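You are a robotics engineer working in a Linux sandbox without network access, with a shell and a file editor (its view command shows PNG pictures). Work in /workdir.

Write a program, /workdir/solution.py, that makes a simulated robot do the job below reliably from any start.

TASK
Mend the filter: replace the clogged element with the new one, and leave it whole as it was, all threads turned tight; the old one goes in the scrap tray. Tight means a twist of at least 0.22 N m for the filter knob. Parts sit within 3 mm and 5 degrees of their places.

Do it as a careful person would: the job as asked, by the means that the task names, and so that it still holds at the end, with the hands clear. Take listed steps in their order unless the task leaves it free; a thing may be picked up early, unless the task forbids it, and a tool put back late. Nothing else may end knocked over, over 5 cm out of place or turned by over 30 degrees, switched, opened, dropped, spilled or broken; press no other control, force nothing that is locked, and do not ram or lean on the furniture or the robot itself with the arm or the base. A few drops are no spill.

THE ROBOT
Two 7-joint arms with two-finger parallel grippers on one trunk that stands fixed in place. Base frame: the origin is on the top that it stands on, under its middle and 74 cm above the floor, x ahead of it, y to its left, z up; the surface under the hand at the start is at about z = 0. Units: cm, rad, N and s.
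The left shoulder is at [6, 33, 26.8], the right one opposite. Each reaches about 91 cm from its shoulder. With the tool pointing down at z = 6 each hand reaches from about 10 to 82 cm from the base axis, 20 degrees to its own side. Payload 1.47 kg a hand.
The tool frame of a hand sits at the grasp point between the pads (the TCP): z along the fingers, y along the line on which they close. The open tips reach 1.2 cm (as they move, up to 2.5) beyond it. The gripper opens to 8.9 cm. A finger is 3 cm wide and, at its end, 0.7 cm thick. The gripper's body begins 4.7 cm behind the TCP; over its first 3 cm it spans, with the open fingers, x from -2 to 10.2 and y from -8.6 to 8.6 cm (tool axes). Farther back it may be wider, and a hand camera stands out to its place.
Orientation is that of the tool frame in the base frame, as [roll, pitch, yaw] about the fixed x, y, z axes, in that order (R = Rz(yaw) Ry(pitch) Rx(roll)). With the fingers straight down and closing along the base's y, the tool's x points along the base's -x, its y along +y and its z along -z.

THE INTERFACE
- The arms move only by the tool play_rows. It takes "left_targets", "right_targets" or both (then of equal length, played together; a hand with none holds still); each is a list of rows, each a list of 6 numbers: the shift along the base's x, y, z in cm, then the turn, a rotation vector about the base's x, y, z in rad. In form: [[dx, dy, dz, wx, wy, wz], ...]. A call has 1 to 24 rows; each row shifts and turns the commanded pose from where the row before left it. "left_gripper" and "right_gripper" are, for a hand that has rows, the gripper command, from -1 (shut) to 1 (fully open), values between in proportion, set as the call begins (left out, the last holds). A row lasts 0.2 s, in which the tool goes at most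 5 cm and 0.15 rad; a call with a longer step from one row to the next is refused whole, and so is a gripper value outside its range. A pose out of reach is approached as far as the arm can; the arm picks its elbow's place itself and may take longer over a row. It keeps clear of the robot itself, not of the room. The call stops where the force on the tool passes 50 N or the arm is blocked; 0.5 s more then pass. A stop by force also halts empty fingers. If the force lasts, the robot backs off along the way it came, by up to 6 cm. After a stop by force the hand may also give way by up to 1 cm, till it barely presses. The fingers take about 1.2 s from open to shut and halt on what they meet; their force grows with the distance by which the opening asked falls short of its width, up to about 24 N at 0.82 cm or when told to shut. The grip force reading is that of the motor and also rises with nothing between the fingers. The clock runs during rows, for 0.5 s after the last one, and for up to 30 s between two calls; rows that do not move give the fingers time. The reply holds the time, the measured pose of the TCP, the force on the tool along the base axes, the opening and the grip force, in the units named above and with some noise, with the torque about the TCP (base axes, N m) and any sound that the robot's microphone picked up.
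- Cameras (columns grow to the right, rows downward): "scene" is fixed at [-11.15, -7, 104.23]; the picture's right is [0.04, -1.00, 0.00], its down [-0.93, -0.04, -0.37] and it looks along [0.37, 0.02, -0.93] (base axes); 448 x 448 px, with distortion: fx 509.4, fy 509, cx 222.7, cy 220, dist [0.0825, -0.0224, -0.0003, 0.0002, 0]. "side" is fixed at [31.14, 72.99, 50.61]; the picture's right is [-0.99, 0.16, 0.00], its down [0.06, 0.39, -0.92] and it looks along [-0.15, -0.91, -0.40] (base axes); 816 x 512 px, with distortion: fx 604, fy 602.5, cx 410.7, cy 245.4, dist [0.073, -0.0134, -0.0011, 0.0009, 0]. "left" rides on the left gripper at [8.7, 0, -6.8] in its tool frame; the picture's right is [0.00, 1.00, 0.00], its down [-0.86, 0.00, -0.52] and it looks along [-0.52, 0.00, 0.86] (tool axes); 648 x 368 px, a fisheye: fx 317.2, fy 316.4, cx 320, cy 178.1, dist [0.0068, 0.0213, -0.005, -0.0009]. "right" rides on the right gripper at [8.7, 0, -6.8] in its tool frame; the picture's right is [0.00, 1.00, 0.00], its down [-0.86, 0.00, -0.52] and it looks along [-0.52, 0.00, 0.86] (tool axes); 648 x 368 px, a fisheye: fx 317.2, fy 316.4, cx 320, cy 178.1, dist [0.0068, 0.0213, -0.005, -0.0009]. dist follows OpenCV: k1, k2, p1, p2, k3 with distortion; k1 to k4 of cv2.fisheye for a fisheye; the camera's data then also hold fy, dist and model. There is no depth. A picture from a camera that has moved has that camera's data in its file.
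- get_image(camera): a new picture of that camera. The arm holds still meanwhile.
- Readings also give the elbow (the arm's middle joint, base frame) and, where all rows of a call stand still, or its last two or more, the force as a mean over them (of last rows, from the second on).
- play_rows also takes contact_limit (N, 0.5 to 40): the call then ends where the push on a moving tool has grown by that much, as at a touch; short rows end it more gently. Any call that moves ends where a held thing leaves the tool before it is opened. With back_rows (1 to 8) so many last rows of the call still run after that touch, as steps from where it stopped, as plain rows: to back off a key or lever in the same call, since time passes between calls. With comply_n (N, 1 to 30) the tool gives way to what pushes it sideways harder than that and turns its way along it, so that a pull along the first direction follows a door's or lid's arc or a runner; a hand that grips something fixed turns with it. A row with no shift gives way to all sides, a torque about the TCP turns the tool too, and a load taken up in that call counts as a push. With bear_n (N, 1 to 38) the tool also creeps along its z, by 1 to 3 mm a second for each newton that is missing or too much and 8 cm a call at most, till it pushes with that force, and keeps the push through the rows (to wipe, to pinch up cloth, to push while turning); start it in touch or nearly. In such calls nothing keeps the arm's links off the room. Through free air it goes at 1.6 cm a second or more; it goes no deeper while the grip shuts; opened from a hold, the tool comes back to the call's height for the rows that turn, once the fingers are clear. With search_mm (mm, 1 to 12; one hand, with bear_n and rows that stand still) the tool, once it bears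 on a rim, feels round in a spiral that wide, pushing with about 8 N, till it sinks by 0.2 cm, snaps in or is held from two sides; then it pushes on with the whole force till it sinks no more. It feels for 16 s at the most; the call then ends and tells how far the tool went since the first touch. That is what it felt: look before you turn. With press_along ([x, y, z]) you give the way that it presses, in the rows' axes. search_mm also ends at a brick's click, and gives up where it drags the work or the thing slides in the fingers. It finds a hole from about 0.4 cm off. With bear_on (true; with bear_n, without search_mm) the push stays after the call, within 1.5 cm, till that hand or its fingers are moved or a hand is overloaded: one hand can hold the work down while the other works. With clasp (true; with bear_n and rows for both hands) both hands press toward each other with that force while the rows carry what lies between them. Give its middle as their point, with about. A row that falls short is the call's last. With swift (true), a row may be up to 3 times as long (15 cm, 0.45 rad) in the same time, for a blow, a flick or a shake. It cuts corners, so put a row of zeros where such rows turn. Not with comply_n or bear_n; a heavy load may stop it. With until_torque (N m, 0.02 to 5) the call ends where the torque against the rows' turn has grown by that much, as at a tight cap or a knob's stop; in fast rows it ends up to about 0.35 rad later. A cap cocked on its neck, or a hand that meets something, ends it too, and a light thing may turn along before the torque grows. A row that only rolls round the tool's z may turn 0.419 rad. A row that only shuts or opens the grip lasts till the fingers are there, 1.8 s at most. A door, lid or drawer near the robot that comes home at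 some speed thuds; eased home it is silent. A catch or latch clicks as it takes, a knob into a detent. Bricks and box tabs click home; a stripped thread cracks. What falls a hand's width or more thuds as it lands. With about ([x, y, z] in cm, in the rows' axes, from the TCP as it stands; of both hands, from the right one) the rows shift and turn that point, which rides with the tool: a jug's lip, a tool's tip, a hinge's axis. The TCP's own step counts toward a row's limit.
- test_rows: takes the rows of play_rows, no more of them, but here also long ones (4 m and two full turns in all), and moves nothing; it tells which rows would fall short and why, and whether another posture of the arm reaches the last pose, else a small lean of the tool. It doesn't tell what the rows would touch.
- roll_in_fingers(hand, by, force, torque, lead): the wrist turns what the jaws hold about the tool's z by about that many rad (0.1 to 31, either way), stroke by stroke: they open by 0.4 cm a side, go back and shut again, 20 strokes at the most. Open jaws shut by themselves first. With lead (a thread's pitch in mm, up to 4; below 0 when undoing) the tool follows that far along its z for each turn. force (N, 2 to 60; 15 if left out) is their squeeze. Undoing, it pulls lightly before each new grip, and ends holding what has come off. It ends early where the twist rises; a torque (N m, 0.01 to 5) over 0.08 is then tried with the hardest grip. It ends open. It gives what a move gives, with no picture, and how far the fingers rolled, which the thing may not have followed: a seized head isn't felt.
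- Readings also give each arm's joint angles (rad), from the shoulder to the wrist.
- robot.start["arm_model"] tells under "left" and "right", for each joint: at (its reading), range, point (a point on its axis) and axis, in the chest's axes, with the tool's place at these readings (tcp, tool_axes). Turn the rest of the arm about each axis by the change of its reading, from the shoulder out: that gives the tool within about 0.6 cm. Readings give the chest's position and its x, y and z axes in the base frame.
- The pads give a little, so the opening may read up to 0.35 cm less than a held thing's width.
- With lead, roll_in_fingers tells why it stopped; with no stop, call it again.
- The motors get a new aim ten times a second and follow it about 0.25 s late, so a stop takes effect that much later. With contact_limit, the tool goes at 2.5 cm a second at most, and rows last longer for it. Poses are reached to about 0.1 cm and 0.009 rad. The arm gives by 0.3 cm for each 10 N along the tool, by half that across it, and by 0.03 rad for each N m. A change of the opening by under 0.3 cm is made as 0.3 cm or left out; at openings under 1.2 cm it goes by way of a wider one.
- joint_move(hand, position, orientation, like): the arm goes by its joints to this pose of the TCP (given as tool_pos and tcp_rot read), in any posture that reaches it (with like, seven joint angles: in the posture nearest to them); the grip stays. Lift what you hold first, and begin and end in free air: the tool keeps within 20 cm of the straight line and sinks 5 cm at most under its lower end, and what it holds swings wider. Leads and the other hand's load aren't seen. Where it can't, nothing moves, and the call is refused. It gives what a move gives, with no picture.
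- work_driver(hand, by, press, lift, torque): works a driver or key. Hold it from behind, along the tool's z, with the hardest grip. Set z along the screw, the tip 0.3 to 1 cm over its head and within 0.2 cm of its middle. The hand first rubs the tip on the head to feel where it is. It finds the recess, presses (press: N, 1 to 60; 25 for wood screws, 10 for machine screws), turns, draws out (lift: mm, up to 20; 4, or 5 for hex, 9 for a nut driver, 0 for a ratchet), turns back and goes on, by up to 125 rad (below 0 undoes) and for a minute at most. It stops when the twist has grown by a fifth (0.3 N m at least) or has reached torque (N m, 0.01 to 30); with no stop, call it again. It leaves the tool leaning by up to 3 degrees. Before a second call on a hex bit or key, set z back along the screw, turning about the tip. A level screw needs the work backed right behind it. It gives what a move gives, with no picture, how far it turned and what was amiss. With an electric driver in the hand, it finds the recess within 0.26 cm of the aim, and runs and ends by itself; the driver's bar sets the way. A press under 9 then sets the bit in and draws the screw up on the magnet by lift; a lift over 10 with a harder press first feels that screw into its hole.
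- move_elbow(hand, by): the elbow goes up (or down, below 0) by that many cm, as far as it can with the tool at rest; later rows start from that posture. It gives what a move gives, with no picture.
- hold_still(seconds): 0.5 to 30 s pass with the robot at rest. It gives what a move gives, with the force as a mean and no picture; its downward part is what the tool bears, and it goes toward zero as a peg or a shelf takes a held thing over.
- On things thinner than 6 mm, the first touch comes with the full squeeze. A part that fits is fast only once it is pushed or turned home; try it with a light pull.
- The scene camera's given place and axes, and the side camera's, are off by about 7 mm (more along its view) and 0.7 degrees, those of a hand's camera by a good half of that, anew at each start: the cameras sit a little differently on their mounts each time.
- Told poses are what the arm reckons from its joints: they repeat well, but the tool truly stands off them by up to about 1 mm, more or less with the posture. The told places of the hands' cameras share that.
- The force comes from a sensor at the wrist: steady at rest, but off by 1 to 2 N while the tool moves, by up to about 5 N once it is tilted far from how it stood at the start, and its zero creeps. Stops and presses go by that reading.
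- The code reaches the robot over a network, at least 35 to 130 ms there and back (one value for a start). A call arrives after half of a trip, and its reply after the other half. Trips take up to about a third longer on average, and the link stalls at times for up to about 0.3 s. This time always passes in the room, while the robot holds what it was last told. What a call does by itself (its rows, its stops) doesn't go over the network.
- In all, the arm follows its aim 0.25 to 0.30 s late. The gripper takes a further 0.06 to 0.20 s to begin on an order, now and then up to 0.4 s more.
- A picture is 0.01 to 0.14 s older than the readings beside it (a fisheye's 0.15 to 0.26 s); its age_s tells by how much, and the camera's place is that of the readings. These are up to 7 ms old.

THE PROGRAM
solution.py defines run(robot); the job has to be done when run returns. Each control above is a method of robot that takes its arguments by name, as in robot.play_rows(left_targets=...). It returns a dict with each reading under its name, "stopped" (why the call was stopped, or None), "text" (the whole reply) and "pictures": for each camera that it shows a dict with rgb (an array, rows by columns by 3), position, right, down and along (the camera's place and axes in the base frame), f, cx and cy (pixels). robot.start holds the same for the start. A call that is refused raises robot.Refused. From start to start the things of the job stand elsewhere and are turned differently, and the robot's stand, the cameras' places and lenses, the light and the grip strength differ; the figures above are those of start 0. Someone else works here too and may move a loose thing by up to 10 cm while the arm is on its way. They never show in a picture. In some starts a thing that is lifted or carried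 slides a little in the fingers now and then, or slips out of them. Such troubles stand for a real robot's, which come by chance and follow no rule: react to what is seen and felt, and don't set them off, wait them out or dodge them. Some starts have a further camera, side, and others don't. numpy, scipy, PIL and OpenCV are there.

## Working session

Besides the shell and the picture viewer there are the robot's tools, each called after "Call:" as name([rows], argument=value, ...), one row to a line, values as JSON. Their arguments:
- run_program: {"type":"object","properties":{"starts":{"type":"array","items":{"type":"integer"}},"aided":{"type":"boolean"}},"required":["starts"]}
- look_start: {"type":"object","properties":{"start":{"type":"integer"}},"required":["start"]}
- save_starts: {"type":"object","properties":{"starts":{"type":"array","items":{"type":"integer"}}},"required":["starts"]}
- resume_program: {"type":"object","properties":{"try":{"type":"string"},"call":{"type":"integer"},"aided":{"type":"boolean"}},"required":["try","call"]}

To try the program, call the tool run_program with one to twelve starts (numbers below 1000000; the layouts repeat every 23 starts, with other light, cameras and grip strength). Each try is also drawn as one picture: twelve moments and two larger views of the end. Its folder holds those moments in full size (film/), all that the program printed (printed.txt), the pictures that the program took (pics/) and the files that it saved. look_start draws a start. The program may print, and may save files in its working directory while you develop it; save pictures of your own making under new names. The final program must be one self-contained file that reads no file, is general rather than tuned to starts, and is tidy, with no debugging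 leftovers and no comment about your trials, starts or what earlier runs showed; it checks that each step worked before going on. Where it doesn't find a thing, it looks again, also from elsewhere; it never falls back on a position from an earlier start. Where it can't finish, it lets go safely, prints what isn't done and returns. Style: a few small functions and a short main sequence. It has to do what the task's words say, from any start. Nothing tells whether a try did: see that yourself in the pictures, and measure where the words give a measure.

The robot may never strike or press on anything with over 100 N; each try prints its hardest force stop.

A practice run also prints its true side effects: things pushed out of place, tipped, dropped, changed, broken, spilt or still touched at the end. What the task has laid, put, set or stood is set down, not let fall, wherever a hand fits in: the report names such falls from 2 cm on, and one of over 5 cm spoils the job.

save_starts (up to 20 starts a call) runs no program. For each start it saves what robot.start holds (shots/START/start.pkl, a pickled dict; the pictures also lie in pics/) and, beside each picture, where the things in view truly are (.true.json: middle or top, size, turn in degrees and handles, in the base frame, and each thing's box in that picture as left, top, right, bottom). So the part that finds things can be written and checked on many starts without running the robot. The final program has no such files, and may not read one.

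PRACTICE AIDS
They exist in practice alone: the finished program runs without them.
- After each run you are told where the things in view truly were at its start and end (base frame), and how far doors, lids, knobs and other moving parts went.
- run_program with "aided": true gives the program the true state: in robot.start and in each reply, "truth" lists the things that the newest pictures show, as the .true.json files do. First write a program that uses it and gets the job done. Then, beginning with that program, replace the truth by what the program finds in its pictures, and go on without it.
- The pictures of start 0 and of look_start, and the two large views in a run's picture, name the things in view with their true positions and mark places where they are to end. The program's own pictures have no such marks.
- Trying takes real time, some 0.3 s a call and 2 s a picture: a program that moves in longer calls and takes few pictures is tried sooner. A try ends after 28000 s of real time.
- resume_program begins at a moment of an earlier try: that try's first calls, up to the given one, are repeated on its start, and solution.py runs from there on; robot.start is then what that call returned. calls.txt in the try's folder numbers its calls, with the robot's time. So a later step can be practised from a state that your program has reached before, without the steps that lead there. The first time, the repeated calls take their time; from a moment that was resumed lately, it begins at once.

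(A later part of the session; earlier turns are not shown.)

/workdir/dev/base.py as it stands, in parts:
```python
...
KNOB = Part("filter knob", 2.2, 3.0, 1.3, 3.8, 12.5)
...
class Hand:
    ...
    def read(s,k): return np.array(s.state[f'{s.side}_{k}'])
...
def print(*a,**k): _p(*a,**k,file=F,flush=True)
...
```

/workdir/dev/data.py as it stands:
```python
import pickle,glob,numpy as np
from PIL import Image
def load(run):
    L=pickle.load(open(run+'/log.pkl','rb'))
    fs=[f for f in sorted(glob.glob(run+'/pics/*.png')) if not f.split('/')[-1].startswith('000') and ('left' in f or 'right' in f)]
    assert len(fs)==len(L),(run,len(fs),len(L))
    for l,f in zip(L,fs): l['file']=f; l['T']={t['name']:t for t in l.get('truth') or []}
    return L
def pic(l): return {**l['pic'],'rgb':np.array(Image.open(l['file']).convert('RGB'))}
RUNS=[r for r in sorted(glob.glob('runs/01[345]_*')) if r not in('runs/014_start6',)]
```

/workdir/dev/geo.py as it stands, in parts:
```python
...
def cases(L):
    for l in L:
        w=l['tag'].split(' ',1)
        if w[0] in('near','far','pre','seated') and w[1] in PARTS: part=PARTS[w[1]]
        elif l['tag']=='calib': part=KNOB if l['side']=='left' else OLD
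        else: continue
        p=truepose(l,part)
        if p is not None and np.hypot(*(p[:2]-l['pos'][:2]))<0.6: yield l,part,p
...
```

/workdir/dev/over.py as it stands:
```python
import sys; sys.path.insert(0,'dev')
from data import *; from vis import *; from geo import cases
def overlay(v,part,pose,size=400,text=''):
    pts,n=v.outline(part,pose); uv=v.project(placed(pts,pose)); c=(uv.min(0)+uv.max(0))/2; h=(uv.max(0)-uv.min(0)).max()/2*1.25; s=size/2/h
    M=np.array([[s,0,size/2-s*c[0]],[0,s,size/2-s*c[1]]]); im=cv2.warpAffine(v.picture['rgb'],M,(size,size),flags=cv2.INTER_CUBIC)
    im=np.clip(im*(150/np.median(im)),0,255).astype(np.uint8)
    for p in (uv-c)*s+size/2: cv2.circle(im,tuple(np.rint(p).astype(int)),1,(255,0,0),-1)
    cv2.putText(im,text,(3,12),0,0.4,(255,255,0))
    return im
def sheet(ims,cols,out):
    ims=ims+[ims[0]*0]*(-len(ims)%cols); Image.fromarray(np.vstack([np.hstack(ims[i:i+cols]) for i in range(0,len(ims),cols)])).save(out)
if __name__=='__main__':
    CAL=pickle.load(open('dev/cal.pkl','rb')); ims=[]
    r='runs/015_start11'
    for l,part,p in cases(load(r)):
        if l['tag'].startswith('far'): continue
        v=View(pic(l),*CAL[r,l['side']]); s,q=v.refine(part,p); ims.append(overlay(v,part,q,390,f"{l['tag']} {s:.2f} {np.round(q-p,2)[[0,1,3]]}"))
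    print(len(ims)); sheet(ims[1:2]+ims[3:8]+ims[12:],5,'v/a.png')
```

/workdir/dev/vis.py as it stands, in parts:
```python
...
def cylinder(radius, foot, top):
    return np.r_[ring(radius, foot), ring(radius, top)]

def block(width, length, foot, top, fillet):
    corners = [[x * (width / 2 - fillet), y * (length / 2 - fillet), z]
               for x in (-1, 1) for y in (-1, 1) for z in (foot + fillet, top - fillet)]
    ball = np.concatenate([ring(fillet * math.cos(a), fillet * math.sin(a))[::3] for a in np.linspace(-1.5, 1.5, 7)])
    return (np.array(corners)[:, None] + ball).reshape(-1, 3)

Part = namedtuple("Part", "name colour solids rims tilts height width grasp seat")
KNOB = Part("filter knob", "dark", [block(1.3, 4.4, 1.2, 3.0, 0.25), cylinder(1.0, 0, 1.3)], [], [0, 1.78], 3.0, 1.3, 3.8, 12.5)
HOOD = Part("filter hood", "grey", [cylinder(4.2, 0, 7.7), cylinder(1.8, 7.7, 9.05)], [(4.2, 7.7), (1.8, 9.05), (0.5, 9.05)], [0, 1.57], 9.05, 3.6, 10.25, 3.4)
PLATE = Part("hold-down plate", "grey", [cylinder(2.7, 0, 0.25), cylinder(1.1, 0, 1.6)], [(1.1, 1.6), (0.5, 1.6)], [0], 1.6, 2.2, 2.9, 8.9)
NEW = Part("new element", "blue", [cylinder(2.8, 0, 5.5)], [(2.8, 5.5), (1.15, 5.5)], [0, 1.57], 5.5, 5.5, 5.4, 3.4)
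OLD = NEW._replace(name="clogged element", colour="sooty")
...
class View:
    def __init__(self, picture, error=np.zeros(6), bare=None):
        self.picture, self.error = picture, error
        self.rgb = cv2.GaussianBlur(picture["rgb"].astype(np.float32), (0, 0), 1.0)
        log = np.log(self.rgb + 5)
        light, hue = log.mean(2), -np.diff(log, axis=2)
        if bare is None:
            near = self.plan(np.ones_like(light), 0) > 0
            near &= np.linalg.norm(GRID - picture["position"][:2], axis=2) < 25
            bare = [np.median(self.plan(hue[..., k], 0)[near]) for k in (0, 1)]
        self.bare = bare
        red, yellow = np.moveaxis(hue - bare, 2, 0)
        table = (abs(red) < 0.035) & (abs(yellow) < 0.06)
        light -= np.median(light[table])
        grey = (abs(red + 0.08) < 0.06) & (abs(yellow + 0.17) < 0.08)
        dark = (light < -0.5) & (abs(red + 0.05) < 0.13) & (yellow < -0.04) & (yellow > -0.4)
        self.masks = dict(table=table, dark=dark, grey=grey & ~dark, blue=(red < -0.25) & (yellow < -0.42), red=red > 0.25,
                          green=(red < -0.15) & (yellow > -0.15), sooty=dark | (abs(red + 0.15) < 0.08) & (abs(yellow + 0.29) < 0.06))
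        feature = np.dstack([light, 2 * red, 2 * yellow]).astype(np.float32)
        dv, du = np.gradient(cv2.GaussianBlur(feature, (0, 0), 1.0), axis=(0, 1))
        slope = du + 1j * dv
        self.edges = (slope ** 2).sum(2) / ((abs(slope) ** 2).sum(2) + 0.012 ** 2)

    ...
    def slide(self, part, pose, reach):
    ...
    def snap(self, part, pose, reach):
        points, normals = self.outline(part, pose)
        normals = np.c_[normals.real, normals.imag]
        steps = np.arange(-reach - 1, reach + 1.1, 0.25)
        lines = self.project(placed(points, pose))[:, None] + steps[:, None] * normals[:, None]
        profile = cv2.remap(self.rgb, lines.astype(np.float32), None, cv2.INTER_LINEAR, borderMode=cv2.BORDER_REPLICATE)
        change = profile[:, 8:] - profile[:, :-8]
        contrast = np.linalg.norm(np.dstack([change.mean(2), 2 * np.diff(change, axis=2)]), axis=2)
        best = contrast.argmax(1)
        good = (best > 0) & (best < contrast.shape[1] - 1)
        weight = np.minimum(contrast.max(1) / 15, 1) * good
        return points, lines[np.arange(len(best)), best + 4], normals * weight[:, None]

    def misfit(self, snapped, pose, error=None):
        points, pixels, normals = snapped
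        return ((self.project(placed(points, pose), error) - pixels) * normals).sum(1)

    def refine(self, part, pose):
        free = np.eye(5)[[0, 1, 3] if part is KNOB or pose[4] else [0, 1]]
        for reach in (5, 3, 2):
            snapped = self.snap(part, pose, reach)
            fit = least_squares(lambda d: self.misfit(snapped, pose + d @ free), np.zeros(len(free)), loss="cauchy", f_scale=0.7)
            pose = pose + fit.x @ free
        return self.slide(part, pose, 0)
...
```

```bash
cd /workdir && python - <<'E'
s=open('dev/vis.py').read()
s=s.replace('[block(1.3, 4.4, 1.2, 3.0, 0.25), cylinder(1.0, 0, 1.3)]','[block(1.28, 4.35, 1.2, 3.0, 0.25), cylinder(0.98, 0, 1.3)]')
s=s.replace('[cylinder(4.2, 0, 7.7), cylinder(1.8, 7.7, 9.05)], [(4.2, 7.7), (1.8, 9.05), (0.5, 9.05)]','[cylinder(4.2, 0, 7.05), cylinder(1.8, 7, 9.05)], [(4.2, 7.05), (1.8, 9.05), (0.48, 9.05)]')
s=s.replace('[cylinder(2.7, 0, 0.25), cylinder(1.1, 0, 1.6)], [(1.1, 1.6), (0.5, 1.6)]','[cylinder(2.7, 0.2, 0.3), cylinder(1.1, 0, 1.6)], [(1.1, 1.6), (0.48, 1.6)]')
s=s.replace('[(2.8, 5.5), (1.15, 5.5)]','[(1.17, 5.5)]')
s+='''
def calibrate(views, part, pose):
    """Camera error and the part's pose, from several views."""
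    error, free = views[0].error, np.eye(5)[[0, 1, 3]]
    for reach in (2.0, 0.4):
        found = [view.refine(part, view.slide(part, pose, reach)[1]) for view in views]
        snapped = [view.snap(part, p, 2) for view, (_, p) in zip(views, found)]
        def residuals(v):
            misfits = [view.misfit(s, pose + v[:3] @ free, v[3:]) for view, s in zip(views, snapped)]
            return np.concatenate(misfits + [v[2:] / [1, 0.1, 0.1, 0.2, 0.0015, 0.0015, 0.0015]])
        v = least_squares(residuals, np.r_[0, 0, 0, error], loss="soft_l1", x_scale=[1, 1, .3, 1, 1, 1, .05, .05, .05]).x
        pose, error = pose + v[:3] @ free, v[3:]
        for view in views:
            view.error = error
    return min(view.slide(part, pose, 0)[0] for view in views), pose, error
'''
open('dev/vis.py','w').write(s)
E
cat > dev/ev1.py <<'E'
import sys; sys.path.insert(0,'dev')
from data import *; from vis import *; from geo import cases
np.set_printoptions(suppress=True,precision=2,linewidth=200)
CAL=pickle.load(open('dev/cal.pkl','rb')); E={}; OWN={}
rng=np.random.default_rng(0)
for r in RUNS:
    L=load(r)
    for side in ('left','right'):
        if (r,side) not in CAL: continue
        bare=CAL[r,side][1]; C=[c for c in cases(L) if c[0]['side']==side]
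        K=[c for c in C if c[0]['tag']=='calib']; part,p=K[0][1:]
        s,pose,err=calibrate([View(pic(l),bare=bare) for l,_,_ in K],part,p+[*rng.normal(0,.4,2),0,rng.normal(0,.08),0])
        OWN[r,side]=(err,bare); print(r,side,round(s,2),(pose-p)[[0,1,3]],err[:3],np.degrees(err[3:]))
        for l,part,q in C:
            if l['tag']=='calib': continue
            v=View(pic(l),err,bare); s,f=v.refine(part,v.slide(part,q+[*rng.normal(0,.4,2),0,0,0],2)[1])
            d=f[:2]-q[:2]-(pose-p)[:2]; y=l['rot'][2]; d=np.array([[math.cos(y),math.sin(y)],[-math.sin(y),math.cos(y)]])@d
            E.setdefault(l['tag'],[]).append([*d,math.degrees(f[3]-q[3]),s])
            if np.abs(d).max()>0.25 and not l['tag'].startswith('far'): print('   BAD',l['file'],l['tag'],d,s)
for k,v in sorted(E.items()):
    v=np.array(v); print(f'{k:26}',len(v),'mean',v.mean(0)[:3],'sd',v.std(0)[:3],'max',np.abs(v).max(0)[:3],'score',np.percentile(v[:,3],[0,10,50,100]))
pickle.dump(OWN,open('dev/own.pkl','wb'))
E
time python dev/ev1.py
```

```text
runs/013_start1 left 0.82 [ 0.06  0.   -0.01] [ 0.09 -0.09 -0.79] [-0.09 -0.05 -0.04]
runs/013_start1 right 0.77 [-0.04  0.08  0.06] [0.56 0.05 0.08] [-0.02  0.36  0.05]
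runs/014_start3 left 0.87 [-0.02  0.03 -0.01] [-0.47  0.01 -0.44] [-0.42  0.1   0.07]
runs/014_start5 left 0.88 [-0.05  0.02 -0.01] [ 0.39 -0.21 -0.92] [-0.17 -0.03 -0.03]
runs/014_start5 right 0.79 [-0.1  -0.03 -0.14] [ 0.21  0.41 -0.61] [-0.01  0.04  0.01]
runs/014_start7 left 0.76 [ 0.09  0.04 -0.  ] [-0.14  0.43  0.69] [-0.49 -0.35 -0.04]
runs/014_start7 right 0.8 [-0.01  0.11 -0.03] [-0.51  0.11  0.67] [-0.1   0.56  0.09]
runs/014_start8 left 0.86 [ 0.03 -0.01 -0.01] [-0.13 -0.01 -0.22] [-0.65 -0.5  -0.05]
runs/014_start8 right 0.8 [ 0.05 -0.04  0.02] [-0.16 -0.3   0.16] [ 0.24 -0.46 -0.05]
runs/014_start9 left 0.82 [-0.03  0.03 -0.  ] [-0.18  0.33 -0.51] [-0.48 -0.61 -0.05]
runs/014_start9 right 0.85 [-0.07  0.03  0.05] [-0.06 -0.06 -0.2 ] [0.08 0.44 0.08]
runs/015_start11 left 0.85 [ 0.02  0.07 -0.01] [-0.06 -0.01 -0.98] [-0.39  0.02  0.02]
runs/015_start11 right 0.83 [-0.07 -0.01  0.43] [-0.2   0.43  0.02] [-0.04  0.56  0.09]
runs/015_start12 left 0.81 [ 0.05 -0.03  0.  ] [-0.06 -0.06  0.22] [-0.77  0.22  0.07]
runs/015_start12 right 0.81 [-0.05  0.02 -0.34] [-0.04  0.27 -0.12] [0.01 0.47 0.08]
runs/015_start14 left 0.86 [ 0.04  0.05 -0.01] [0.28 0.03 0.54] [-0.99  0.04  0.01]
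runs/015_start14 right 0.8 [-0.1   0.09 -0.41] [0.18 0.06 0.38] [-0.24 -0.05 -0.04]
runs/015_start15 left 0.84 [-0.04 -0.02 -0.01] [-0.16  0.3  -0.01] [-0.58 -0.    0.01]
runs/015_start15 right 0.77 [-0.18  0.    0.17] [ 0.1   0.32 -0.09] [-0.05  0.04  0.02]
runs/015_start16 left 0.79 [-0.01  0.06  0.  ] [-0.08 -0.35  0.03] [-0.3  -0.03 -0.01]
runs/015_start16 right 0.84 [0.08 0.01 0.07] [0.26 0.21 0.15] [-0.   -0.89 -0.09]
runs/015_start17 left 0.86 [-0.03  0.01 -0.  ] [-0.27 -0.11  0.07] [-0.29  0.    0.02]
runs/015_start17 right 0.82 [0.01 0.14 0.02] [ 0.24 -0.02 -0.05] [ 0.55 -0.01 -0.02]
runs/015_start19 left 0.82 [-0.    0.03  0.  ] [ 0.04 -0.37  0.63] [-0.53 -0.59 -0.08]
runs/015_start19 right 0.79 [-0.07  0.    0.35] [-0.02  0.59  0.38] [-0.05 -0.01 -0.  ]
runs/015_start20 left 0.86 [-0.05 -0.01 -0.01] [ 0.1   0.36 -0.73] [-0.23 -0.29 -0.08]
runs/015_start20 right 0.83 [ 0.03 -0.08  0.25] [-0.25  0.02  0.1 ] [ 0.05 -0.06 -0.02]
runs/015_start21 left 0.85 [ 0.01 -0.04 -0.  ] [-0.1  -0.13 -0.94] [-0.17 -0.01  0.  ]
runs/015_start21 right 0.79 [-0.03  0.13 -0.17] [-0.26  0.19 -0.72] [-0.02  0.51  0.08]
   BAD runs/015_start21/pics/212_right.png near clogged element [-0.14  0.26] 0.9687290215529157
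runs/015_start22 left 0.77 [-0.02  0.04 -0.01] [ 0.15  0.4  -0.53] [-0.35 -0.05 -0.04]
runs/015_start22 right 0.79 [-0.15 -0.01 -0.  ] [-0.2  -0.24  0.42] [-0.02 -0.16 -0.04]
   BAD runs/015_start22/pics/212_right.png near clogged element [-0.12 -0.27] 0.9735858554027116
runs/015_start3 left 0.87 [-0.02  0.04 -0.  ] [-0.41  0.1  -0.5 ] [-0.16 -0.03 -0.  ]
runs/015_start3 right 0.79 [ 0.05 -0.04 -0.15] [ 0.32 -0.05 -0.81] [ 0.   -0.11 -0.07]
runs/015_start6 left 0.85 [ 0.    0.06 -0.01] [-0.4  -0.15  0.22] [-0.27 -0.01  0.01]
far filter hood            9 mean [ 0.01 -0.03  0.  ] sd [0.07 0.05 0.  ] max [0.11 0.13 0.  ] score [0.83 0.84 0.87 0.91]
far filter knob            16 mean [-0.03  0.03 -0.26] sd [0.1  0.07 0.49] max [0.22 0.18 1.07] score [0.94 0.94 0.95 0.97]
far hold-down plate        17 mean [-0.04  0.05  0.  ] sd [0.08 0.07 0.  ] max [0.23 0.15 0.  ] score [0.82 0.86 0.89 0.94]
far new element            17 mean [0.1  0.06 0.  ] sd [0.06 0.07 0.  ] max [0.2  0.18 0.  ] score [0.98 0.98 0.98 0.99]
near clogged element       16 mean [-0.03 -0.01  0.  ] sd [0.07 0.1  0.  ] max [0.14 0.27 0.  ] score [0.9  0.96 0.97 0.98]
near filter hood           18 mean [ 0.08 -0.02  0.  ] sd [0.06 0.04 0.  ] max [0.14 0.09 0.  ] score [0.75 0.79 0.83 0.87]
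near filter knob           33 mean [ 0.04  0.01 -0.04] sd [0.06 0.05 0.37] max [0.15 0.12 0.79] score [0.95 0.96 0.97 0.98]
near hold-down plate       32 mean [0.02 0.03 0.  ] sd [0.06 0.05 0.  ] max [0.17 0.16 0.  ] score [0.84 0.88 0.91 0.92]
near new element           17 mean [0.06 0.03 0.  ] sd [0.03 0.07 0.  ] max [0.14 0.15 0.  ] score [0.95 0.96 0.96 0.97]
pre filter hood            9 mean [-0.02 -0.04  0.  ] sd [0.06 0.04 0.  ] max [0.14 0.09 0.  ] score [0.65 0.66 0.75 0.82]
pre filter knob            16 mean [-0.   -0.   -0.16] sd [0.05 0.07 0.33] max [0.09 0.13 0.8 ] score [0.91 0.93 0.95 0.97]
pre hold-down plate        17 mean [-0.    0.01  0.  ] sd [0.04 0.06 0.  ] max [0.09 0.14 0.  ] score [0.82 0.88 0.9  0.92]
pre new element            16 mean [-0.02 -0.02  0.  ] sd [0.08 0.08 0.  ] max [0.19 0.16 0.  ] score [0.85 0.86 0.91 0.95]
seated clogged element     16 mean [-0.02 -0.01  0.  ] sd [0.06 0.05 0.  ] max [0.13 0.14 0.  ] score [0.73 0.74 0.82 0.85]
seated filter hood         26 mean [ 0.09 -0.01  0.  ] sd [0.04 0.05 0.  ] max [0.21 0.13 0.  ] score [0.69 0.71 0.76 0.82]
seated hold-down plate     31 mean [ 0.05 -0.01  0.  ] sd [0.04 0.05 0.  ] max [0.15 0.13 0.  ] score [0.42 0.45 0.5  0.57]
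seated new element         16 mean [0.03 0.01 0.  ] sd [0.05 0.07 0.  ] max [0.11 0.12 0.  ] score [0.77 0.78 0.79 0.83]
real	0m26.765s
user	0m47.612s
sys	0m2.104s
```

```bash
cd /workdir && cat > dev/masks.py <<'E'
import sys; sys.path.insert(0,'dev')
from data import *; from vis import *; from over import sheet
OWN=pickle.load(open('dev/own.pkl','rb'))
COL=dict(table=(200,180,120),grey=(255,255,255),blue=(0,0,255),red=(255,0,0),green=(0,200,0),sooty=(0,200,200),dark=(255,0,255))
ims=[]
for r in ('runs/015_start11','runs/015_start16','runs/014_start8','runs/015_start14'):
    S=[l for l in load(r) if l['tag']=='survey']
    for l in (S[0],S[3],S[2]):
        v=View(pic(l),*OWN[r,l['side']]); im=np.zeros((368,648,3),np.uint8)
        for k,c in COL.items(): im[v.masks[k]]=c
        ims.append(im)
sheet(ims,3,'v/a.png')
E
python dev/masks.py
```

```text
(no output)
```

View /workdir/v/a.png

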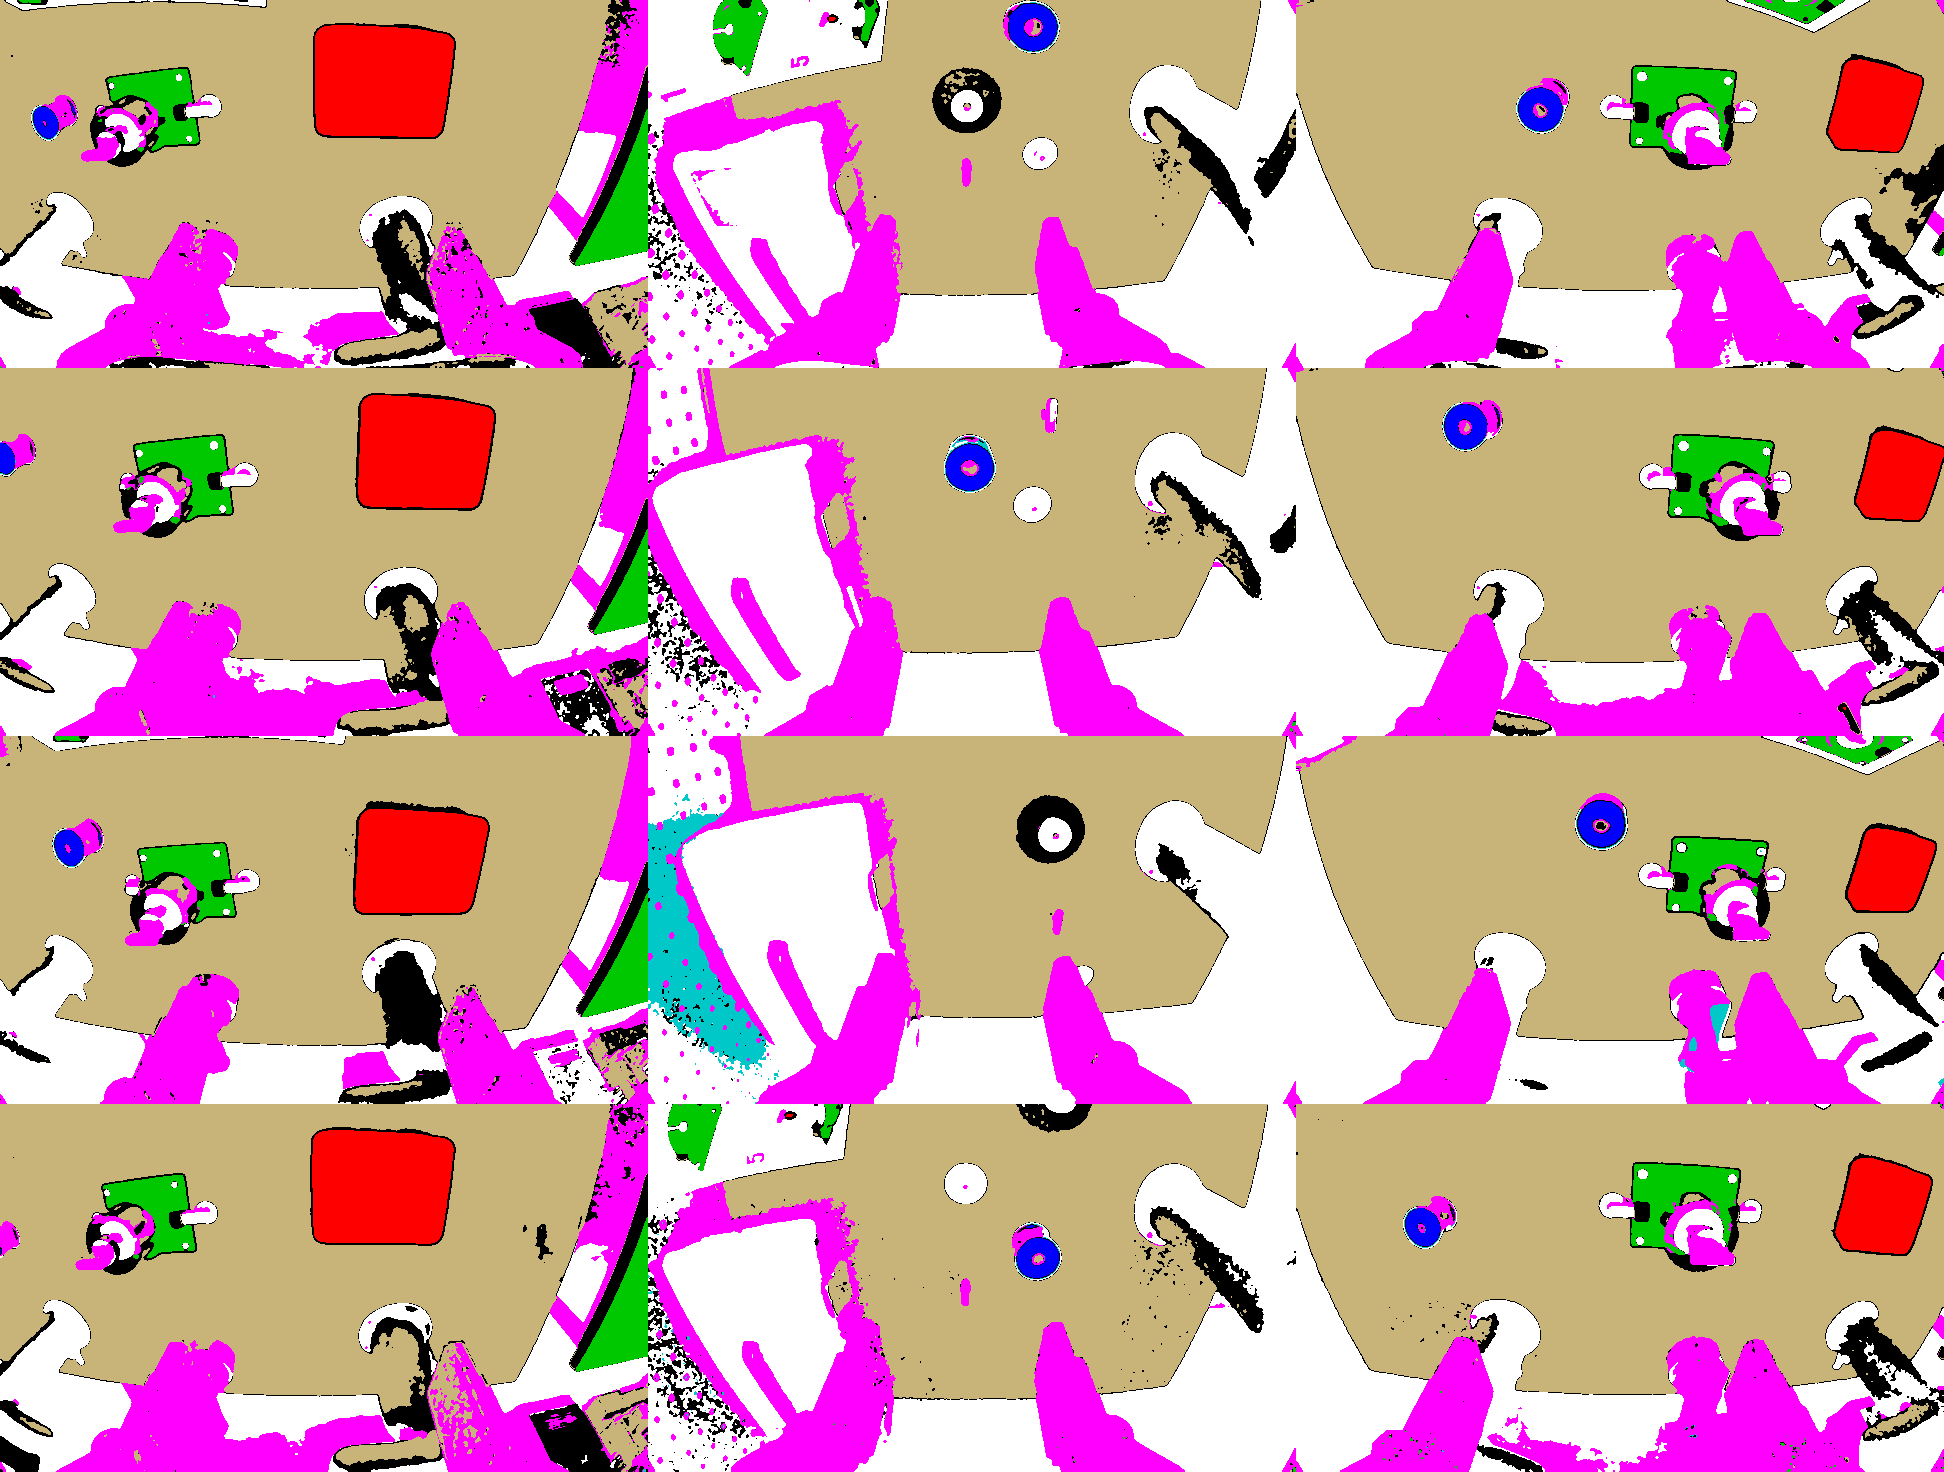

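```bash
cd /workdir && cat > dev/ev2.py <<'E'
import sys; sys.path.insert(0,'dev')
from data import *; from vis import *
np.set_printoptions(suppress=True,precision=2,linewidth=200)
OWN=pickle.load(open('dev/own.pkl','rb')); E={}
def refine(v,part,pose,idx):
    free=np.eye(5)[idx]
    for reach in (5,4,3,2):
        s=v.snap(part,pose,reach); pose=pose+least_squares(lambda d:v.misfit(s,pose+d@free),np.zeros(len(idx)),loss='cauchy',f_scale=.7).x@free
    return v.slide(part,pose,0)
for r in RUNS:
    for l in load(r):
        w=l['tag'].split(' ',1)
        if w[0] not in('near','far','pre','seated') or w[1] not in PARTS or (r,l['side']) not in OWN: continue
        part=PARTS[w[1]]; t=l['T'].get(part.name)
        if not t or np.hypot(*(np.array(t['centre'][:2])-l['pos'][:2]))>0.6: continue
        z=t['centre'][2]-part.height/2; z0=part.seat if z>2 else 0
        p=np.array([*t['centre'][:2],z0,math.radians(t['yaw'])+math.pi/2,0])
        v=View(pic(l),*OWN[r,l['side']]); q=v.slide(part,p,1.5)[1]; s0,q0=refine(v,part,q,[0,1,3] if part is KNOB else [0,1]); s,q=refine(v,part,q0,[0,1,2,3] if part is KNOB else [0,1,2])
        if t['tilt']>1: print('   ',r,l['tag'],'true z',round(z,2),'tilt',t['tilt'],'flat',round(s0,2),q0[:2]-p[:2],'free',round(s,2),q[:3]-[*p[:2],0]); continue
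        E.setdefault(l['tag'],[]).append([q[2]-z,s])
for k,v in sorted(E.items()):
    v=np.array(v); print(f'{k:26}',len(v),'dz',np.percentile(v[:,0],[0,10,50,90,100]),'score',v[:,1].min().round(2))
E
time python dev/ev2.py
```

```text
    runs/015_start12 near filter hood true z 0.17 tilt 3 flat 0.66 [0.05 0.26] free 0.7 [ 0.07 -0.03  0.39]
    runs/015_start12 far filter hood true z 0.17 tilt 3 flat 0.81 [0.1  0.16] free 0.81 [ 0.03 -0.    0.45]
    runs/015_start12 near filter hood true z 0.17 tilt 3 flat 0.73 [0.03 0.26] free 0.76 [-0.03  0.07  0.29]
    runs/015_start12 pre filter hood true z 0.17 tilt 3 flat 0.64 [0.31 0.43] free 0.63 [ 0.31  0.49 -0.04]
    runs/015_start12 seated filter hood true z 4.07 tilt 3 flat 0.56 [0.37 0.53] free 0.52 [0.49 0.62 3.21]
    runs/015_start14 near filter hood true z 0.17 tilt 3 flat 0.6 [0.06 0.35] free 0.69 [0.05 0.05 0.39]
    runs/015_start14 far filter hood true z 0.17 tilt 3 flat 0.84 [-0.02  0.36] free 0.83 [-0.07  0.27  0.3 ]
    runs/015_start14 near filter hood true z 0.17 tilt 3 flat 0.72 [-0.03  0.3 ] free 0.74 [-0.1   0.08  0.34]
    runs/015_start14 pre filter hood true z 0.17 tilt 3 flat 0.61 [0.24 0.41] free 0.63 [ 0.26  0.46 -0.04]
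    runs/015_start14 seated filter hood true z 4.07 tilt 4 flat 0.56 [0.45 0.62] free 0.58 [0.31 0.46 3.7 ]
    runs/015_start15 near filter hood true z 0.17 tilt 3 flat 0.64 [0.08 0.31] free 0.7 [0.08 0.04 0.35]
    runs/015_start15 far filter hood true z 0.17 tilt 3 flat 0.81 [0.06 0.21] free 0.83 [0.01 0.09 0.36]
    runs/015_start15 near filter hood true z 0.17 tilt 3 flat 0.68 [0.1  0.32] free 0.68 [-0.02  0.07  0.4 ]
    runs/015_start15 pre filter hood true z 0.17 tilt 3 flat 0.65 [0.24 0.43] free 0.74 [-0.01  0.15  0.31]
    runs/015_start15 seated filter hood true z 4.07 tilt 4 flat 0.54 [0.15 0.45] free 0.6 [-0.    0.11  4.21]
    runs/015_start16 near filter hood true z 0.17 tilt 3 flat 0.64 [-0.12  0.17] free 0.73 [-0.03  0.05  0.38]
    runs/015_start16 far filter hood true z 0.17 tilt 3 flat 0.82 [0.03 0.24] free 0.81 [-0.03  0.12  0.33]
    runs/015_start16 near filter hood true z 0.17 tilt 3 flat 0.76 [-0.    0.29] free 0.78 [-0.07  0.07  0.33]
    runs/015_start16 pre filter hood true z 0.17 tilt 3 flat 0.62 [0.2  0.45] free 0.62 [ 0.2   0.45 -0.  ]
    runs/015_start16 seated filter hood true z 4.07 tilt 4 flat 0.64 [0.11 0.73] free 0.63 [0.07 0.67 3.5 ]
    runs/015_start20 near filter hood true z 0.17 tilt 3 flat 0.68 [-0.08  0.35] free 0.77 [-0.07  0.06  0.39]
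    runs/015_start20 far filter hood true z 0.17 tilt 3 flat 0.84 [-0.    0.25] free 0.86 [-0.06  0.11  0.38]
    runs/015_start20 near filter hood true z 0.17 tilt 3 flat 0.73 [-0.02  0.31] free 0.76 [-0.11 -0.    0.51]
    runs/015_start20 pre filter hood true z 0.17 tilt 3 flat 0.65 [0.12 0.34] free 0.67 [ 0.19  0.46 -0.12]
    runs/015_start20 seated filter hood true z 4.07 tilt 4 flat 0.66 [0.25 0.58] free 0.63 [0.43 0.68 3.03]
    runs/015_start22 near filter hood true z 0.17 tilt 3 flat 0.64 [-0.22  0.36] free 0.72 [-0.15  0.01  0.49]
    runs/015_start22 far filter hood true z 0.17 tilt 3 flat 0.78 [-0.08  0.24] free 0.79 [-0.11  0.13  0.35]
    runs/015_start22 near filter hood true z 0.17 tilt 3 flat 0.66 [-0.13  0.21] free 0.66 [-0.16  0.02  0.46]
    runs/015_start22 pre filter hood true z 0.17 tilt 3 flat 0.59 [0.14 0.47] free 0.72 [-0.14  0.11  0.37]
    runs/015_start3 near filter hood true z 0.17 tilt 3 flat 0.62 [0.01 0.42] free 0.66 [0.02 0.07 0.47]
    runs/015_start3 far filter hood true z 0.17 tilt 3 flat 0.83 [0.05 0.13] free 0.82 [0.05 0.06 0.33]
    runs/015_start3 near filter hood true z 0.17 tilt 3 flat 0.64 [-0.11  0.18] free 0.74 [0.01 0.09 0.4 ]
    runs/015_start3 pre filter hood true z 0.17 tilt 3 flat 0.69 [-0.08  0.5 ] free 0.72 [-0.02  0.07  0.33]
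    runs/015_start3 seated filter hood true z 4.07 tilt 4 flat 0.56 [-0.09  0.51] free 0.6 [-0.17  0.25  3.76]
far filter hood            9 dz [0.1  0.12 0.17 0.23 0.24] score 0.83
far filter knob            16 dz [-0.72 -0.43 -0.14  0.03  0.16] score 0.94
far hold-down plate        17 dz [-0.12 -0.05  0.06  0.17  0.25] score 0.81
far new element            17 dz [-0.16 -0.11 -0.01  0.05  0.07] score 0.98
near clogged element       16 dz [-0.52 -0.5  -0.19 -0.07 -0.04] score 0.97
near filter hood           18 dz [0.04 0.08 0.17 0.23 0.27] score 0.74
near filter knob           33 dz [-0.02 -0.    0.09  0.18  0.25] score 0.95
near hold-down plate       32 dz [-0.02  0.01  0.1   0.16  0.27] score 0.84
near new element           17 dz [-0.09 -0.03  0.06  0.12  0.14] score 0.95
pre filter hood            9 dz [0.12 0.15 0.17 0.26 0.26] score 0.78
pre filter knob            16 dz [0.03 0.03 0.1  0.16 0.17] score 0.93
pre hold-down plate        17 dz [0.01 0.04 0.13 0.18 0.2 ] score 0.85
pre new element            16 dz [0.   0.07 0.11 0.14 0.15] score 0.92
seated clogged element     16 dz [-0.49 -0.45 -0.17 -0.02  0.03] score 0.78
seated filter hood         26 dz [-0.02  0.05  0.13  0.21  0.26] score 0.69
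seated hold-down plate     31 dz [-0.01  0.1   0.18  0.29  0.35] score 0.41
seated new element         16 dz [0.01 0.03 0.07 0.14 0.16] score 0.78
real	0m21.128s
user	0m40.460s
sys	0m1.281s
```

```bash
cd /workdir && cp dev/vis.py dev/vis_a.py && for v in 1 2 3; do cp dev/vis_a.py dev/vis.py; python - $v <<'E'
import sys
v=int(sys.argv[1]); s=open('dev/vis.py').read()
s=s.replace('[block(1.28, 4.35, 1.2, 3.0, 0.25), cylinder(0.98, 0, 1.3)]','[block(1.3, 4.4, 1.2, 3.0, 0.3), cylinder(1.0, 0, 1.3)]' if v!=3 else '[block(1.3, 4.4, 1.2, 3.0, 0.25), cylinder(1.0, 0, 1.3)]')
if v>=2:
    s=s.replace('profile = cv2.remap(self.rgb,','profile = cv2.remap(self.lin,').replace('        log = np.log(self.rgb + 5)\n','        log = np.log(self.rgb + 5)\n        self.lin = cv2.GaussianBlur(picture["rgb"].astype(np.float32)**2, (0, 0), 1.0)/ (2*np.median(self.rgb))\n')
open('dev/vis.py','w').write(s)
E
echo "== $v"; python dev/ev1.py | grep -E "^(near|pre|seated|far)"; python dev/ev2.py | grep -E "^(near|pre|seated)"; done
```

```text
== 1
far filter hood            9 mean [ 0.02 -0.04  0.  ] sd [0.07 0.05 0.  ] max [0.12 0.13 0.  ] score [0.82 0.85 0.87 0.91]
far filter knob            16 mean [-0.03  0.03 -0.18] sd [0.11 0.07 0.58] max [0.23 0.17 1.08] score [0.94 0.94 0.96 0.97]
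far hold-down plate        17 mean [-0.04  0.04  0.  ] sd [0.08 0.07 0.  ] max [0.22 0.15 0.  ] score [0.82 0.86 0.89 0.94]
far new element            17 mean [0.1  0.05 0.  ] sd [0.06 0.07 0.  ] max [0.21 0.19 0.  ] score [0.98 0.98 0.98 0.99]
near clogged element       16 mean [-0.03 -0.01  0.  ] sd [0.07 0.1  0.  ] max [0.14 0.27 0.  ] score [0.9  0.96 0.97 0.98]
near filter hood           18 mean [ 0.09 -0.02  0.  ] sd [0.05 0.04 0.  ] max [0.16 0.09 0.  ] score [0.75 0.8  0.83 0.87]
near filter knob           33 mean [ 0.05  0.01 -0.02] sd [0.06 0.05 0.37] max [0.16 0.12 0.75] score [0.95 0.96 0.97 0.98]
near hold-down plate       32 mean [0.03 0.03 0.  ] sd [0.06 0.05 0.  ] max [0.19 0.16 0.  ] score [0.84 0.88 0.9  0.92]
near new element           17 mean [0.07 0.03 0.  ] sd [0.03 0.07 0.  ] max [0.15 0.14 0.  ] score [0.95 0.95 0.96 0.97]
pre filter hood            9 mean [-0.01 -0.04  0.  ] sd [0.06 0.04 0.  ] max [0.12 0.1  0.  ] score [0.65 0.66 0.76 0.81]
pre filter knob            16 mean [ 0.01 -0.   -0.12] sd [0.06 0.06 0.32] max [0.11 0.11 0.79] score [0.92 0.94 0.96 0.97]
pre hold-down plate        17 mean [0.01 0.01 0.  ] sd [0.04 0.06 0.  ] max [0.07 0.12 0.  ] score [0.82 0.88 0.9  0.92]
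pre new element            16 mean [-0.   -0.01  0.  ] sd [0.08 0.07 0.  ] max [0.18 0.16 0.  ] score [0.85 0.86 0.91 0.95]
seated clogged element     16 mean [-0.02 -0.01  0.  ] sd [0.06 0.05 0.  ] max [0.13 0.14 0.  ] score [0.73 0.74 0.82 0.85]
seated filter hood         26 mean [ 0.1  -0.01  0.  ] sd [0.04 0.05 0.  ] max [0.23 0.13 0.  ] score [0.7  0.71 0.76 0.81]
seated hold-down plate     31 mean [ 0.07 -0.01  0.  ] sd [0.04 0.05 0.  ] max [0.17 0.12 0.  ] score [0.42 0.45 0.5  0.57]
seated new element         16 mean [0.05 0.01 0.  ] sd [0.05 0.07 0.  ] max [0.13 0.11 0.  ] score [0.77 0.78 0.79 0.83]
near clogged element       16 dz [-0.52 -0.5  -0.19 -0.07 -0.04] score 0.97
near filter hood           18 dz [0.09 0.09 0.17 0.24 0.26] score 0.75
near filter knob           33 dz [-0.16 -0.09 -0.    0.08  0.12] score 0.95
near hold-down plate       32 dz [-0.01  0.04  0.11  0.16  0.27] score 0.84
near new element           17 dz [-0.05 -0.03  0.07  0.12  0.17] score 0.95
pre filter hood            9 dz [0.15 0.16 0.18 0.25 0.25] score 0.78
pre filter knob            16 dz [-0.01 -0.    0.06  0.11  0.13] score 0.93
pre hold-down plate        17 dz [0.03 0.05 0.13 0.19 0.22] score 0.85
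pre new element            16 dz [0.06 0.07 0.1  0.15 0.16] score 0.92
seated clogged element     16 dz [-0.49 -0.45 -0.17 -0.02  0.03] score 0.78
seated filter hood         26 dz [0.02 0.06 0.14 0.21 0.26] score 0.69
seated hold-down plate     31 dz [-0.01  0.1   0.19  0.3   0.35] score 0.4
seated new element         16 dz [0.02 0.04 0.08 0.15 0.18] score 0.78
== 2
far filter hood            9 mean [ 0.02 -0.04  0.  ] sd [0.07 0.05 0.  ] max [0.13 0.13 0.  ] score [0.83 0.85 0.87 0.91]
far filter knob            16 mean [ 0.    0.02 -0.14] sd [0.1  0.07 0.38] max [0.24 0.17 1.11] score [0.94 0.94 0.96 0.97]
far hold-down plate        17 mean [-0.01  0.04  0.  ] sd [0.08 0.07 0.  ] max [0.22 0.16 0.  ] score [0.82 0.85 0.89 0.94]
far new element            17 mean [0.13 0.05 0.  ] sd [0.06 0.06 0.  ] max [0.21 0.19 0.  ] score [0.98 0.98 0.98 0.99]
near clogged element       16 mean [-0.01 -0.    0.  ] sd [0.07 0.1  0.  ] max [0.12 0.26 0.  ] score [0.88 0.95 0.97 0.98]
near filter hood           18 mean [ 0.08 -0.02  0.  ] sd [0.05 0.04 0.  ] max [0.14 0.09 0.  ] score [0.74 0.79 0.83 0.87]
near filter knob           33 mean [ 0.05  0.01 -0.05] sd [0.06 0.05 0.37] max [0.16 0.11 0.88] score [0.96 0.96 0.97 0.98]
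near hold-down plate       32 mean [0.03 0.03 0.  ] sd [0.06 0.05 0.  ] max [0.18 0.16 0.  ] score [0.84 0.88 0.9  0.92]
near new element           17 mean [0.08 0.04 0.  ] sd [0.03 0.07 0.  ] max [0.15 0.14 0.  ] score [0.96 0.96 0.97 0.97]
pre filter hood            9 mean [ 0.04 -0.02  0.  ] sd [0.05 0.03 0.  ] max [0.08 0.09 0.  ] score [0.78 0.78 0.8  0.83]
pre filter knob            16 mean [ 0.01 -0.   -0.13] sd [0.05 0.06 0.31] max [0.11 0.11 0.81] score [0.93 0.95 0.96 0.97]
pre hold-down plate        17 mean [0.02 0.01 0.  ] sd [0.04 0.05 0.  ] max [0.08 0.12 0.  ] score [0.85 0.89 0.91 0.92]
pre new element            16 mean [ 0.05 -0.    0.  ] sd [0.07 0.07 0.  ] max [0.16 0.12 0.  ] score [0.9  0.91 0.93 0.96]
seated clogged element     16 mean [-0.   -0.02  0.  ] sd [0.06 0.05 0.  ] max [0.1  0.13 0.  ] score [0.71 0.72 0.81 0.85]
seated filter hood         26 mean [ 0.09 -0.    0.  ] sd [0.05 0.05 0.  ] max [0.23 0.13 0.  ] score [0.69 0.7  0.75 0.8 ]
seated hold-down plate     31 mean [ 0.05 -0.01  0.  ] sd [0.04 0.05 0.  ] max [0.15 0.11 0.  ] score [0.44 0.45 0.5  0.57]
seated new element         16 mean [0.04 0.01 0.  ] sd [0.05 0.07 0.  ] max [0.14 0.11 0.  ] score [0.78 0.79 0.8  0.84]
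near clogged element       16 dz [-0.54 -0.42 -0.18 -0.09 -0.03] score 0.96
near filter hood           18 dz [-0.02  0.02  0.08  0.15  0.2 ] score 0.74
near filter knob           33 dz [-0.09 -0.02  0.07  0.15  0.23] score 0.96
near hold-down plate       32 dz [-0.11 -0.06  0.03  0.18  0.24] score 0.85
near new element           17 dz [-0.06 -0.01  0.06  0.11  0.13] score 0.96
pre filter hood            9 dz [0.06 0.08 0.1  0.14 0.15] score 0.79
pre filter knob            16 dz [-0.05 -0.03  0.04  0.07  0.1 ] score 0.94
pre hold-down plate        17 dz [-0.1  -0.05  0.03  0.22  0.28] score 0.84
pre new element            16 dz [-0.01  0.01  0.02  0.07  0.09] score 0.91
seated clogged element     16 dz [-0.49 -0.46 -0.15 -0.02  0.05] score 0.8
seated filter hood         26 dz [-0.15 -0.02  0.04  0.09  0.12] score 0.7
seated hold-down plate     31 dz [-0.11 -0.07  0.03  0.09  0.16] score 0.41
seated new element         16 dz [-0.02 -0.01  0.03  0.13  0.13] score 0.78
== 3
far filter hood            9 mean [ 0.01 -0.04  0.  ] sd [0.07 0.05 0.  ] max [0.12 0.13 0.  ] score [0.82 0.85 0.87 0.91]
far filter knob            16 mean [-0.03  0.03 -0.12] sd [0.11 0.07 0.45] max [0.23 0.17 1.22] score [0.93 0.94 0.95 0.97]
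far hold-down plate        17 mean [-0.03  0.05  0.  ] sd [0.08 0.07 0.  ] max [0.23 0.17 0.  ] score [0.82 0.86 0.88 0.94]
far new element            17 mean [0.1  0.05 0.  ] sd [0.06 0.07 0.  ] max [0.2  0.19 0.  ] score [0.98 0.98 0.98 0.99]
near clogged element       16 mean [-0.01 -0.    0.  ] sd [0.07 0.1  0.  ] max [0.12 0.26 0.  ] score [0.88 0.95 0.97 0.98]
near filter hood           18 mean [ 0.09 -0.03  0.  ] sd [0.06 0.04 0.  ] max [0.16 0.09 0.  ] score [0.75 0.79 0.83 0.87]
near filter knob           33 mean [ 0.04  0.01 -0.05] sd [0.06 0.05 0.37] max [0.15 0.11 0.85] score [0.95 0.96 0.97 0.98]
near hold-down plate       32 mean [0.02 0.02 0.  ] sd [0.06 0.05 0.  ] max [0.18 0.15 0.  ] score [0.84 0.88 0.9  0.92]
near new element           17 mean [0.07 0.03 0.  ] sd [0.04 0.07 0.  ] max [0.16 0.14 0.  ] score [0.96 0.96 0.96 0.97]
pre filter hood            9 mean [-0.03 -0.05  0.  ] sd [0.06 0.05 0.  ] max [0.12 0.14 0.  ] score [0.6  0.65 0.74 0.79]
pre filter knob            16 mean [-0.02 -0.01 -0.16] sd [0.05 0.06 0.27] max [0.11 0.11 0.68] score [0.92 0.95 0.95 0.97]
pre hold-down plate        17 mean [-0.    0.01  0.  ] sd [0.04 0.05 0.  ] max [0.09 0.13 0.  ] score [0.84 0.89 0.9  0.92]
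pre new element            16 mean [ 0.02 -0.03  0.  ] sd [0.09 0.08 0.  ] max [0.19 0.17 0.  ] score [0.81 0.82 0.88 0.94]
seated clogged element     16 mean [-0.   -0.02  0.  ] sd [0.06 0.05 0.  ] max [0.1  0.13 0.  ] score [0.71 0.72 0.81 0.85]
seated filter hood         26 mean [ 0.1  -0.01  0.  ] sd [0.04 0.05 0.  ] max [0.23 0.15 0.  ] score [0.68 0.71 0.77 0.82]
seated hold-down plate     31 mean [ 0.05 -0.01  0.  ] sd [0.04 0.05 0.  ] max [0.15 0.12 0.  ] score [0.42 0.45 0.5  0.57]
seated new element         16 mean [0.05 0.01 0.  ] sd [0.05 0.06 0.  ] max [0.15 0.1  0.  ] score [0.77 0.78 0.79 0.83]
near clogged element       16 dz [-0.54 -0.42 -0.18 -0.09 -0.03] score 0.96
near filter hood           18 dz [0.1  0.11 0.18 0.26 0.3 ] score 0.74
near filter knob           33 dz [-0.09 -0.    0.09  0.16  0.26] score 0.95
near hold-down plate       32 dz [0.   0.06 0.15 0.31 0.35] score 0.85
near new element           17 dz [0.04 0.09 0.15 0.22 0.24] score 0.96
pre filter hood            9 dz [0.19 0.19 0.21 0.24 0.25] score 0.78
pre filter knob            16 dz [-0.01  0.03  0.07  0.13  0.13] score 0.93
pre hold-down plate        17 dz [0.05 0.07 0.19 0.34 0.39] score 0.84
pre new element            16 dz [0.09 0.1  0.14 0.18 0.2 ] score 0.92
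seated clogged element     16 dz [-0.49 -0.46 -0.15 -0.02  0.05] score 0.8
seated filter hood         26 dz [-0.01  0.07  0.15  0.2   0.23] score 0.7
seated hold-down plate     31 dz [-0.    0.05  0.13  0.21  0.29] score 0.4
seated new element         16 dz [0.07 0.08 0.14 0.22 0.23] score 0.79
```

```bash
cd /workdir && cp dev/vis_a.py dev/vis.py && python - <<'E'
s=open('dev/vis.py').read()
s=s.replace('[block(1.28, 4.35, 1.2, 3.0, 0.25), cylinder(0.98, 0, 1.3)]','[block(1.3, 4.4, 1.2, 3.0, 0.3), cylinder(1.0, 0, 1.3)]')
s=s.replace('profile = cv2.remap(self.rgb,','profile = cv2.remap(self.lin,').replace('        log = np.log(self.rgb + 5)\n','        log = np.log(self.rgb + 5)\n        self.lin = cv2.GaussianBlur(picture["rgb"].astype(np.float32)**2, (0, 0), 1.0)/ (2*np.median(self.rgb))\n')
open('dev/vis.py','w').write(s)
E
python dev/ev1.py >/dev/null; cat > solution.py <<'E'
import math, numpy as np
from scipy.spatial.transform import Rotation
def ori(yaw,lean): return Rotation.from_euler('xyz',[math.pi,lean,yaw])
def rows(P):
    P=np.array(P); xyz=np.c_[6+P[:,0]*np.cos(P[:,1]),33+P[:,0]*np.sin(P[:,1]),P[:,2]]
    R=Rotation.from_euler('xyz',np.c_[np.full(len(P),math.pi),P[:,4],P[:,3]+P[:,1]])
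    return np.c_[np.diff(xyz,axis=0),(R[1:]*R[:-1].inv()).as_rotvec()].tolist()
def run(robot):
    st=robot.start; p=np.array(st['left_tool_pos']); d=p[:2]-[6,33]; az=math.atan2(d[1],d[0])
    tw=(st['left_tcp_rot'][2]-az+math.pi)%(2*math.pi)-math.pi
    home=[30,0,22,0,0]
    r=robot.play_rows(left_targets=rows(np.linspace([np.hypot(*d),az,p[2],tw,0],home,25)))
    print(r['left_joint angles'],r['left_tool_pos'],r['left_tcp_rot'])
    def ok(r,az,z,tw,lean):
        g=[r,az,z,tw,lean]; up=[r,az,22,tw,lean]
        t=robot.test_rows(left_targets=rows(np.r_[np.linspace(home,up,14),np.linspace(up,g,5)[1:]])); ok.t=t
        return '#' if t['text']=='every row is in reach' else '.'
    TW=np.arange(-3,3.01,0.5)
    for lean,z,RS in ((-1.25,3,(24,30,36,42,48,56)),(0.38,2.8,(17,21,26,32,40,50)),(0,2.8,(14,17,21,60,66,72)),(0.3,5.5,(11.7,14)),(-0.3,5.5,(11.7,14))):
        for r in RS:
            print(lean,r,''.join(ok(r,-0.3,z,tw,lean) for tw in TW))
    print({k:v for k,v in ok.t.items()})
    for lean in (0.3,-0.3,0.5,-0.5): print('s4',lean,''.join(ok(11.7,-1.195,5.5,tw,lean) for tw in TW))
E
```

```text
(no output)
```

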